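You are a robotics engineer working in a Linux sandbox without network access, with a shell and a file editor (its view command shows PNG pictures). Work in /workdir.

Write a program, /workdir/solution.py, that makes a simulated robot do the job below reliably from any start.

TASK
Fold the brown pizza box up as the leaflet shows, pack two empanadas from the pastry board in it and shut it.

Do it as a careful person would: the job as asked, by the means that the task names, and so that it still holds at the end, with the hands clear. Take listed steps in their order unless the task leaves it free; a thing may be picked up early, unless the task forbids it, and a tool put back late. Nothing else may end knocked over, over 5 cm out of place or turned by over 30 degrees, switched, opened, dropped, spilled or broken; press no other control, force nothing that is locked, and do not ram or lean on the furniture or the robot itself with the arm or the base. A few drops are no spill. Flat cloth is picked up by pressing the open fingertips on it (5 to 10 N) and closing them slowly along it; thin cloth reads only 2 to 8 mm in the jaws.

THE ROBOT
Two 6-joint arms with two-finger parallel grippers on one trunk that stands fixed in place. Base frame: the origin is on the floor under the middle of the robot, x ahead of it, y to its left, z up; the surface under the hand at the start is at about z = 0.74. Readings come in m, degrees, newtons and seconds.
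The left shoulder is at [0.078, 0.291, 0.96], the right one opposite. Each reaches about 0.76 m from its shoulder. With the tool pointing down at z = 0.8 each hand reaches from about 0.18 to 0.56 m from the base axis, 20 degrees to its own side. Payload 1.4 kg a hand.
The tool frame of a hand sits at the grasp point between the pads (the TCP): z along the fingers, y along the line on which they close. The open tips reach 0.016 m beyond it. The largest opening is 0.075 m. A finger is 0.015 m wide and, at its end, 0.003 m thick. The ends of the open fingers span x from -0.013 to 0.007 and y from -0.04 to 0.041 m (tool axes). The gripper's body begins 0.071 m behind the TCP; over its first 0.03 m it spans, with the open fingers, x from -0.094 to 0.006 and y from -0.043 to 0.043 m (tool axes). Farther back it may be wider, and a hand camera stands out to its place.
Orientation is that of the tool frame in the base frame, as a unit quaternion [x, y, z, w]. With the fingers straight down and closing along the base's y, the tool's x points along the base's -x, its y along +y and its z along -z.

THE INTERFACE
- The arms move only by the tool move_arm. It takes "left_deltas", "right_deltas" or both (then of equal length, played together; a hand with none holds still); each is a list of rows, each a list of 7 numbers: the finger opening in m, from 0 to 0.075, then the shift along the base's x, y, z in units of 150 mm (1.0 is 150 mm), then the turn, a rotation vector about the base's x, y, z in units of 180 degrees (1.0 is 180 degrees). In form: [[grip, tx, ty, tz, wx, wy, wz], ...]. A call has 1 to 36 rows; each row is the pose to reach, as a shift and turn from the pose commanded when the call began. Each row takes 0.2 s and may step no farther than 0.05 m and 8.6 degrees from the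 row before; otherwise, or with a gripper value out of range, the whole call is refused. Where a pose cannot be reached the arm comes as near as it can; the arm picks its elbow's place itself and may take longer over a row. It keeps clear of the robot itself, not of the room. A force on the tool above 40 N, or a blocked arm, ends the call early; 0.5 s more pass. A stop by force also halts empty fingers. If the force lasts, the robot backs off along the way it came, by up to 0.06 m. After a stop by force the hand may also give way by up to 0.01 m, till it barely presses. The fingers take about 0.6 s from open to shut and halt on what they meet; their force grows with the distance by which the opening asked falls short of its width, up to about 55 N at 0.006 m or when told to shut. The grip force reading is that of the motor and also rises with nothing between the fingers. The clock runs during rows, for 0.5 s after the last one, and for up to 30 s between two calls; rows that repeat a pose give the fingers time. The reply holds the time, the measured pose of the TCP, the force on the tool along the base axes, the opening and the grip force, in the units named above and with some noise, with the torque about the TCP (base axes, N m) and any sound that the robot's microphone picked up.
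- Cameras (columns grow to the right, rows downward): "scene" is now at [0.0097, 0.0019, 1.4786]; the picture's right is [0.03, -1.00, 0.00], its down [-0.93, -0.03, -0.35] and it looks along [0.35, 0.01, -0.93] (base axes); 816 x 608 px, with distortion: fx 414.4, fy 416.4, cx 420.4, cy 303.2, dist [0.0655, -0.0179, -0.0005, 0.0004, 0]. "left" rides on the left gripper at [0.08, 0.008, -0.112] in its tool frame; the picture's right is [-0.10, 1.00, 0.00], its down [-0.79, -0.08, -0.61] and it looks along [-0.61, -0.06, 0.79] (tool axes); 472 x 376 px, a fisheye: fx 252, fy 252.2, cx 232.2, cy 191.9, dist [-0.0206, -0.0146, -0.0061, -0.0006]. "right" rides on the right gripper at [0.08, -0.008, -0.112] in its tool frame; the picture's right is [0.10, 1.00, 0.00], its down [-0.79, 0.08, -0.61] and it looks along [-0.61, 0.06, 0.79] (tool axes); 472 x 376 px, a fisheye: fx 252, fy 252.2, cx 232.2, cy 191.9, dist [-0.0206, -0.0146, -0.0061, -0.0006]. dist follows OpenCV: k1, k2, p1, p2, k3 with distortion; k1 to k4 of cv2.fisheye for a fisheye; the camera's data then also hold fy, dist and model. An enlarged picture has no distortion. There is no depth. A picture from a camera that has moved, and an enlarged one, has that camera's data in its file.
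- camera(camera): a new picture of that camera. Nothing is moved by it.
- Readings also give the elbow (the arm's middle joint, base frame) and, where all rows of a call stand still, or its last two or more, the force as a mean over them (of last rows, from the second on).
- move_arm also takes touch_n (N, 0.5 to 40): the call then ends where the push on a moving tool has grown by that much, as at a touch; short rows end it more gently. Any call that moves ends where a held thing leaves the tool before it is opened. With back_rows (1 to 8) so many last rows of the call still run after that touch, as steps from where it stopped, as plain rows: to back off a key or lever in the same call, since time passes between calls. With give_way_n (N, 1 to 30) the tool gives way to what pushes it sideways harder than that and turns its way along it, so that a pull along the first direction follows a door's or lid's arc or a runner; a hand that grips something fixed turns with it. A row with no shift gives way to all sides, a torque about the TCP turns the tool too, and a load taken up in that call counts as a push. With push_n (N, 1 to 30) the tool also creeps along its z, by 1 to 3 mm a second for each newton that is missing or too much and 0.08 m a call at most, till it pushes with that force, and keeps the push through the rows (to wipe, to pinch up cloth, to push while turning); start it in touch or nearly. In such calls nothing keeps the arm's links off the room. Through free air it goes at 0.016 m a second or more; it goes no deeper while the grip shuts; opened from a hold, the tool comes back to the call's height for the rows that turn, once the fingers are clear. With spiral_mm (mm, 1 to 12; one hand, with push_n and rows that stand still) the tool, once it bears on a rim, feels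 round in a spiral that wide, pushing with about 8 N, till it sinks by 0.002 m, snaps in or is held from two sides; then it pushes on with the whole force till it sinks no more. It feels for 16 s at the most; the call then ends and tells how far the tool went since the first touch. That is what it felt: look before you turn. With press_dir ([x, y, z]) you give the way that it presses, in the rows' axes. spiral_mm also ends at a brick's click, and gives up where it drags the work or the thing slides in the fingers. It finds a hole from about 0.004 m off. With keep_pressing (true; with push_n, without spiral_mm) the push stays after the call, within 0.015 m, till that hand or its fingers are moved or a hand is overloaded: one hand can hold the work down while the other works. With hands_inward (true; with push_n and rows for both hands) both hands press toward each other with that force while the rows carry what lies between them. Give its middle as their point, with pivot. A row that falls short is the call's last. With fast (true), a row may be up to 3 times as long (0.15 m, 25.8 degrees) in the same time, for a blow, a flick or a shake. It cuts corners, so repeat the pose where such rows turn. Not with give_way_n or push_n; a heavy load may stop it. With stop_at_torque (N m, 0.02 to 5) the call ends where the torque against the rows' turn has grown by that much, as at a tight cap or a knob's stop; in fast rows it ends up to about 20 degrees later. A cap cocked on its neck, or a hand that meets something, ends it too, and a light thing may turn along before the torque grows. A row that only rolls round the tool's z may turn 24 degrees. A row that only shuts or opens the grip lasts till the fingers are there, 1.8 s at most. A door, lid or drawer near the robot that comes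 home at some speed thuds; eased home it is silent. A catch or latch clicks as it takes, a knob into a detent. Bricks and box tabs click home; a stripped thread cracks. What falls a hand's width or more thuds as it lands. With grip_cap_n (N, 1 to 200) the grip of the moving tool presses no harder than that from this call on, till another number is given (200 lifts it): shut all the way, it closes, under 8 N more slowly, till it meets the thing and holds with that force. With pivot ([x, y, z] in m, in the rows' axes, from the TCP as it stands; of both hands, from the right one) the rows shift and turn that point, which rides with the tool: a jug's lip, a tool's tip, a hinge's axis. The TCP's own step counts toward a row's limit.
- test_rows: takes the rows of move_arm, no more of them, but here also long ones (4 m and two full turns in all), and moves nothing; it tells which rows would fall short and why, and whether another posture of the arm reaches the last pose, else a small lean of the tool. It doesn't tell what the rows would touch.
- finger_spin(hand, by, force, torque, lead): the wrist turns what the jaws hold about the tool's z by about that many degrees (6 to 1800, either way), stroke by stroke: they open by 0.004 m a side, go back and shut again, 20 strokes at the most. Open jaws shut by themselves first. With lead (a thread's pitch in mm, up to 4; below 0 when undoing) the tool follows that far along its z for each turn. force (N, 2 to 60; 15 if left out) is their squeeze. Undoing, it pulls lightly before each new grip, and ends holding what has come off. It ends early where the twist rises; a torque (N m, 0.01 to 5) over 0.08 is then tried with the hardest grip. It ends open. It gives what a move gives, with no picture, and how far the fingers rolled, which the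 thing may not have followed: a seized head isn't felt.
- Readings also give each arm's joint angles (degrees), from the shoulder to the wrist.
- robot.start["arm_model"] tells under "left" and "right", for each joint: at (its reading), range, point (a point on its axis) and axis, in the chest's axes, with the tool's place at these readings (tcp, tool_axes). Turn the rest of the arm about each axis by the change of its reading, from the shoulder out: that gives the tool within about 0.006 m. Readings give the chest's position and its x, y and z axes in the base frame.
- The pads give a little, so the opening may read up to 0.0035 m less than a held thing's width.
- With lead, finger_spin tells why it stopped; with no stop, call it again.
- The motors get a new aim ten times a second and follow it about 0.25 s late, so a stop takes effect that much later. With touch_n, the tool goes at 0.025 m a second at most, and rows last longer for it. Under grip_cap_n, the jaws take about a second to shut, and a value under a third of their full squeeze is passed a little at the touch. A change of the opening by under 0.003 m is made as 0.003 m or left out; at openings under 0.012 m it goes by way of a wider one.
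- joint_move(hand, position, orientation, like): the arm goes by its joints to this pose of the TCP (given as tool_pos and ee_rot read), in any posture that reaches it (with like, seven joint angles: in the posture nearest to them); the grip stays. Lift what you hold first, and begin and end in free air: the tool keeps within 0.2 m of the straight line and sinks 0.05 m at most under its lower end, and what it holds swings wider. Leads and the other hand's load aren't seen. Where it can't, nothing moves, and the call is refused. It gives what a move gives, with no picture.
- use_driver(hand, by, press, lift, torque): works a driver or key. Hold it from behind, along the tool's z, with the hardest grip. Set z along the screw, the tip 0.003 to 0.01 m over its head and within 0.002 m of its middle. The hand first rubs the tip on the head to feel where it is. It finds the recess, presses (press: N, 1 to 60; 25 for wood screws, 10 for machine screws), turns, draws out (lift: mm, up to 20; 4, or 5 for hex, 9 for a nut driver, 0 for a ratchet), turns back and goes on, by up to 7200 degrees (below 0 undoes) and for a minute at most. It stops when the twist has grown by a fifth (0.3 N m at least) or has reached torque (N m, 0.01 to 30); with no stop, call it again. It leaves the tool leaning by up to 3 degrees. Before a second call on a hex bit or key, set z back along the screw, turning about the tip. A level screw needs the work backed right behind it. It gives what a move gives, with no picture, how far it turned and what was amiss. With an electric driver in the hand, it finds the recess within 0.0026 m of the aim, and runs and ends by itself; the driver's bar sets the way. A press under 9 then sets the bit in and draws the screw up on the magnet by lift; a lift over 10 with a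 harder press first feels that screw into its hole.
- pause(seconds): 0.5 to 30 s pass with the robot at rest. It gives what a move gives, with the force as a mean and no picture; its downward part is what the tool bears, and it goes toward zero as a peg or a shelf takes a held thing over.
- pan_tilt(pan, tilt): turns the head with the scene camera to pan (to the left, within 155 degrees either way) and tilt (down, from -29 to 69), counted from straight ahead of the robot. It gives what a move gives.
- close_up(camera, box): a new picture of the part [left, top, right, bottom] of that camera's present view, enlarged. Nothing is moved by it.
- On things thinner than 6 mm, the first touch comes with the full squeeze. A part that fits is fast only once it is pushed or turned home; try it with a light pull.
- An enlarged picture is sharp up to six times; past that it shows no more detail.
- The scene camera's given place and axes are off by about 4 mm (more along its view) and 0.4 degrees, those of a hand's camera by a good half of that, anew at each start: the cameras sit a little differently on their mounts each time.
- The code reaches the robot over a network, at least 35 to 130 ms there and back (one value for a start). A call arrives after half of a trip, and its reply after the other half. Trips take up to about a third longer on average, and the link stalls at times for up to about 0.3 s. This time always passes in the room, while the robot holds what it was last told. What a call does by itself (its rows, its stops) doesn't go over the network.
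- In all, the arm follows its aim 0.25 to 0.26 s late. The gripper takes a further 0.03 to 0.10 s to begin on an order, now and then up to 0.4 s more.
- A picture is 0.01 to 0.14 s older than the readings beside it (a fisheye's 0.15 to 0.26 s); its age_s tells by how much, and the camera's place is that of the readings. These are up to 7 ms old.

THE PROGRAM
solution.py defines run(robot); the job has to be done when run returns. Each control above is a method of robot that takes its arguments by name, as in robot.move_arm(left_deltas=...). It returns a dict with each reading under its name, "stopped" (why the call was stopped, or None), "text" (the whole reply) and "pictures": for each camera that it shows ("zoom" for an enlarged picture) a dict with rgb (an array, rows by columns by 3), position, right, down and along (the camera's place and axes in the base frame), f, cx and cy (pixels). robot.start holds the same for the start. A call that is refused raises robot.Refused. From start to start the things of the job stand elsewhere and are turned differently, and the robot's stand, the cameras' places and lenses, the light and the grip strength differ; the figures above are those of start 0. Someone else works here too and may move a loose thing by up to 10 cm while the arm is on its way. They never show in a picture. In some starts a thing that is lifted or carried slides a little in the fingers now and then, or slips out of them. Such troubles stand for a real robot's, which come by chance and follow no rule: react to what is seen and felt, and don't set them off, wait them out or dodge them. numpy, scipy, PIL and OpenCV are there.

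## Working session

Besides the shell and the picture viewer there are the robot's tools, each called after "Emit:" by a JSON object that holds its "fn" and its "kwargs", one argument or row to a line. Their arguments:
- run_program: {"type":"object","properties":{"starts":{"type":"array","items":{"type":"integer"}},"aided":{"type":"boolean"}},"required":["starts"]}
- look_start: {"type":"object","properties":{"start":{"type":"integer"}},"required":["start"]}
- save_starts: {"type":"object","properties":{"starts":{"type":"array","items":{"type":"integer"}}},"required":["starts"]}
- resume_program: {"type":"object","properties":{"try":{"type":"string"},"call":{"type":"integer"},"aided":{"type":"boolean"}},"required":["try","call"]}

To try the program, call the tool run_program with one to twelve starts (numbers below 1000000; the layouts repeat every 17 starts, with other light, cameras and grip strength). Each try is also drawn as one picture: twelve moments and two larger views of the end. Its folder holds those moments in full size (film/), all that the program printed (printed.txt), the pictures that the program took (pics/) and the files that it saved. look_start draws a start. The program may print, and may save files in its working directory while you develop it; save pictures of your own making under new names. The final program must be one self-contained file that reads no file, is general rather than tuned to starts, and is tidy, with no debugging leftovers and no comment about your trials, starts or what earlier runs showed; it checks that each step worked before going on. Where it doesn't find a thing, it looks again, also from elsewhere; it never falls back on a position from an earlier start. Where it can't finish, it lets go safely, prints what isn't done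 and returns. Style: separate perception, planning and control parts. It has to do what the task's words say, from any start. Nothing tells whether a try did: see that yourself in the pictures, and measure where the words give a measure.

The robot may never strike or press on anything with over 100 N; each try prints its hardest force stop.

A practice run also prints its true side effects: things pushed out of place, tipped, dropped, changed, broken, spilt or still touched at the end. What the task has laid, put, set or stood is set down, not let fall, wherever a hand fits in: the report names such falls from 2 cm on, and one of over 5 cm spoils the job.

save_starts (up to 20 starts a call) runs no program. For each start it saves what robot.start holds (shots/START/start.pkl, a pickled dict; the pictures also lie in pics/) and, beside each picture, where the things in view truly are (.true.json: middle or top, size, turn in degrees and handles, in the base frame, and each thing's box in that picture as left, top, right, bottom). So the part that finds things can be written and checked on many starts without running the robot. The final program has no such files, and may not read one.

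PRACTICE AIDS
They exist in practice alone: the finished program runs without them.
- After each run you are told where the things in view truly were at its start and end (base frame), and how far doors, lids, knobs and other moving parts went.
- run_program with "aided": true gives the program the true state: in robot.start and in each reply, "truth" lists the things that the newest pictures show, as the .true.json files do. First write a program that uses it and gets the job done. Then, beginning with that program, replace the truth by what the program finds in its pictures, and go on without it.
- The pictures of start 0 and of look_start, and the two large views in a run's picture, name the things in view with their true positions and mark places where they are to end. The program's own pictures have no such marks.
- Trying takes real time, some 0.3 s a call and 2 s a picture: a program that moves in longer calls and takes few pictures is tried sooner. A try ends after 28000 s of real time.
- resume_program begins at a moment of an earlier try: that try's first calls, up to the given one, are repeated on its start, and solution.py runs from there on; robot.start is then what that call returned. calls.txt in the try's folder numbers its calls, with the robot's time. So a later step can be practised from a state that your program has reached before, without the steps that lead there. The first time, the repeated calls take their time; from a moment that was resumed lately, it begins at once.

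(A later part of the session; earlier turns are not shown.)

View /workdir/pics/s.png

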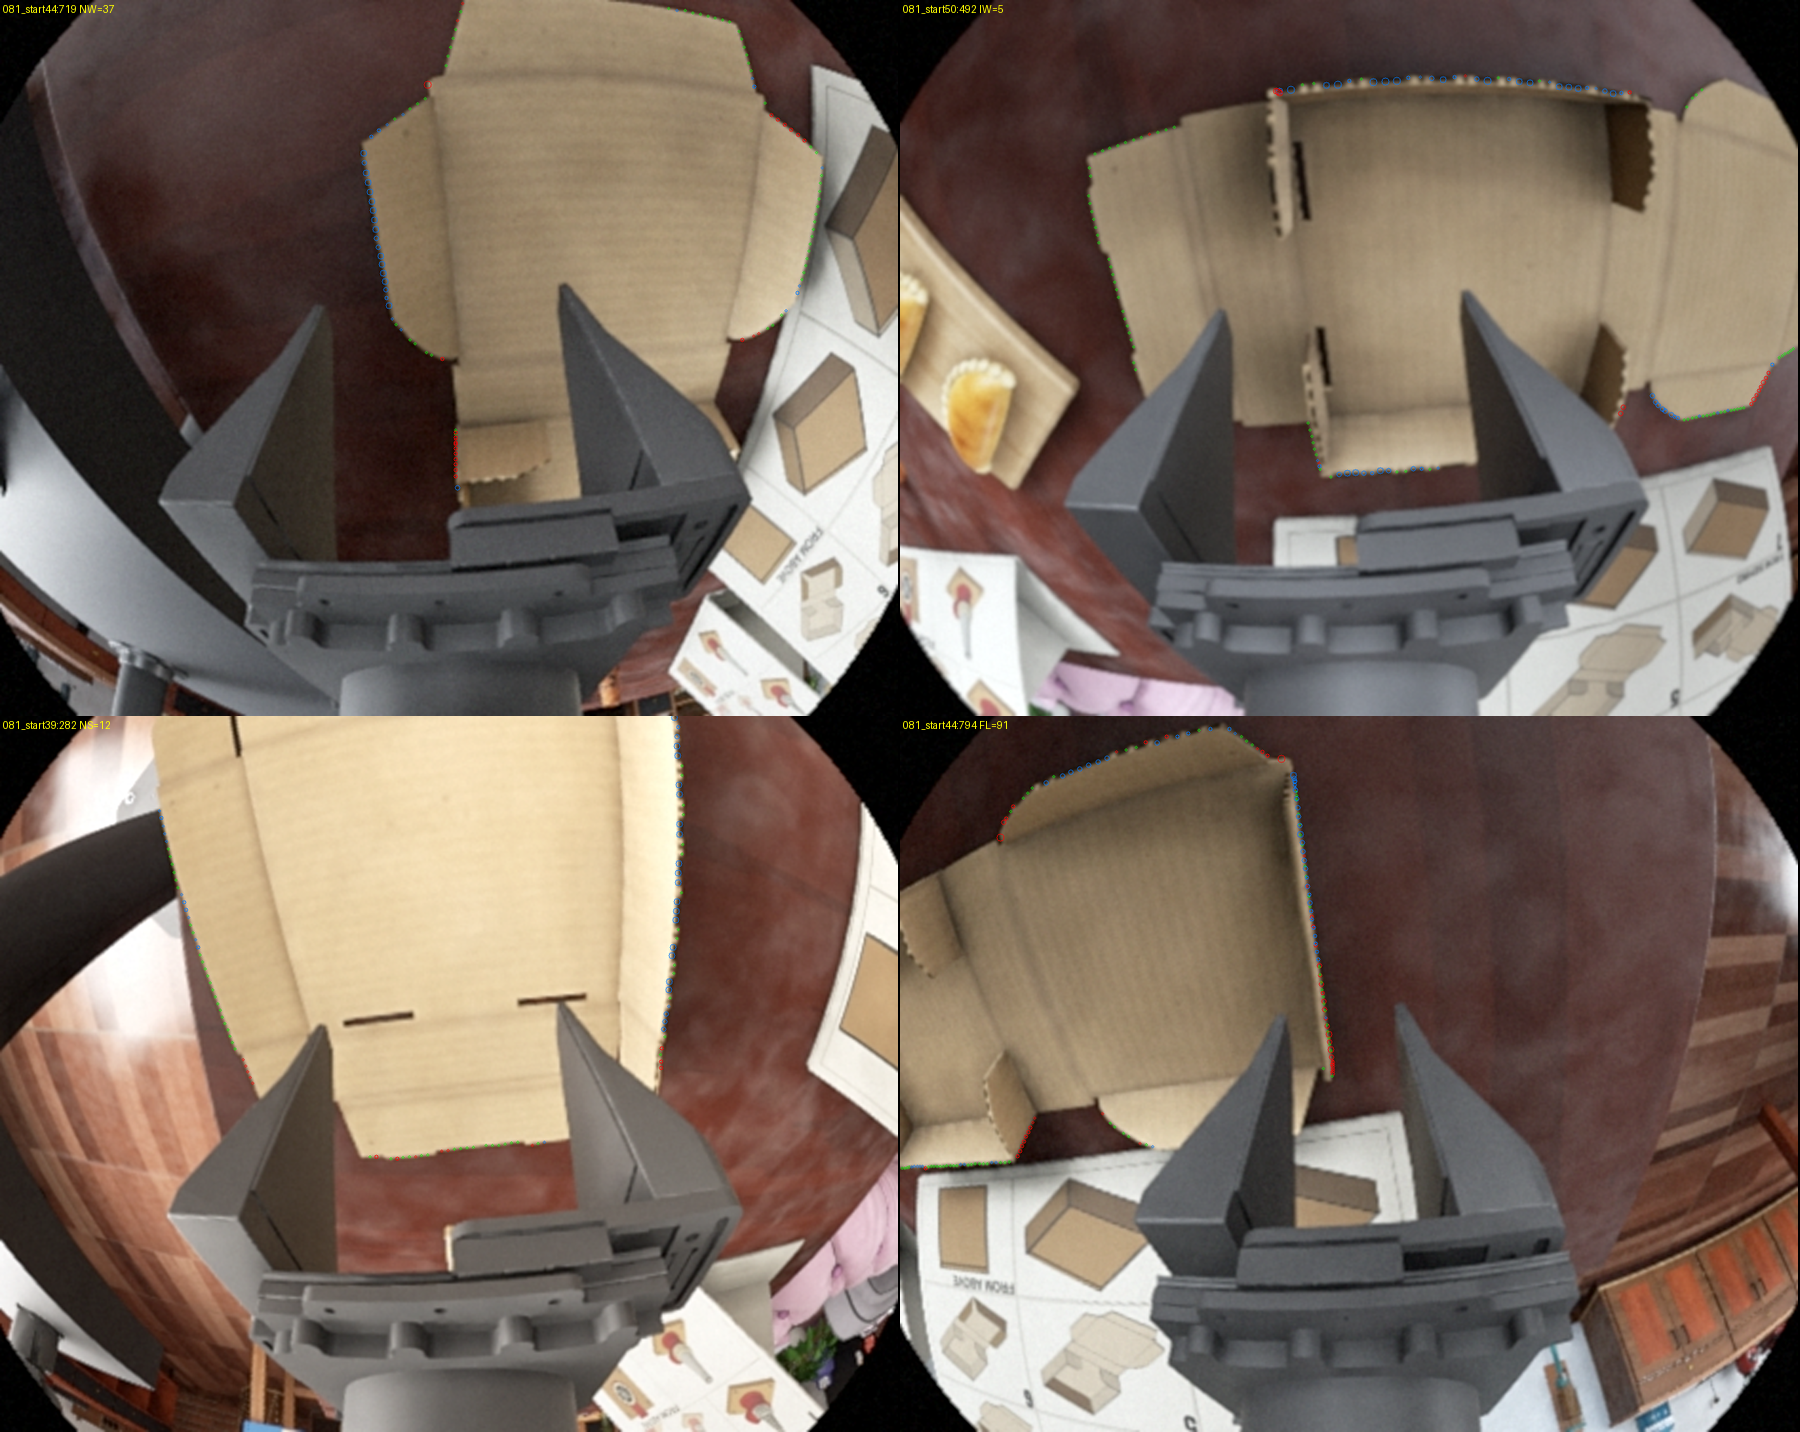

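```bash
cd /workdir && wc -l src/*.py && ls dev && ls runs | tail -30
```

```text
   199 src/a_base.py
   401 src/b_perception.py
   146 src/c_kinematics.py
   298 src/d_control.py
   114 src/d_eyes.py
   745 src/e_strokes.py
   186 src/f_planning.py
   453 src/g_job.py
  2542 total
an1.py
an2.py
an3.py
an4.py
an5.py
an6.py
an7.py
bounds.pkl
build.py
cal1.py
calib.pkl
clear.py
crop.py
dry.py
dry2.py
e1.py
e10.py
e11.py
e12.py
e13.py
e14.py
e15.py
e16.py
e17.py
e18.py
e19.py
e2.py
e20.py
e21.py
e22.py
e23.py
e24.py
e25.py
e26.py
e27.py
e28.py
e29.py
e3.py
e30.py
e31.py
e32.py
e33.py
e34.py
e35.py
e36.py
e37.py
e38.py
e39.py
e4.py
e40.py
e41.py
e42.py
e43.py
e44.py
e45.py
e46.py
e47.py
e48.py
e49.py
e5.py
e50.py
e6.py
e7.py
e8.py
e9.py
env.py
fit1.py
fit10.py
fit11.py
fit12.py
fit13.py
fit2.py
fit3.py
fit4.py
fit5.py
fit6.py
fit7.py
fit8.py
fit9.py
fl.py
flat.py
geom.py
hooks.py
kin.py
lg.py
lib0.py
lib1.py
map.py
mk.sh
newvis.py
p2.py
p3.py
p4.py
p5.py
plan.py
prim.py
prim_pinch.py
prim_two.py
probe1.py
probe2.py
probe3.py
reach1.py
rect.py
seq.py
sheet.py
sub.py
t1.py
t10.py
t11.py
t2.py
t3.py
t4.py
t5.py
t6.py
t7.py
t8.py
t9.py
top.py
v1.py
v2.py
v3.py
v4.py
vcache.py
vindex.pkl
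072_start19
072_start20
072_start22
072_start27
072_start28
073_start16
074_start16
075_start16
076_start35
076_start39
076_start41
076_start44
076_start45
076_start50
077_start16
077_start39
077_start45
078_start45
079_start45
080_start45
081_start35
081_start36
081_start38
081_start39
081_start41
081_start44
081_start45
081_start50
082_start50
083_start50
```

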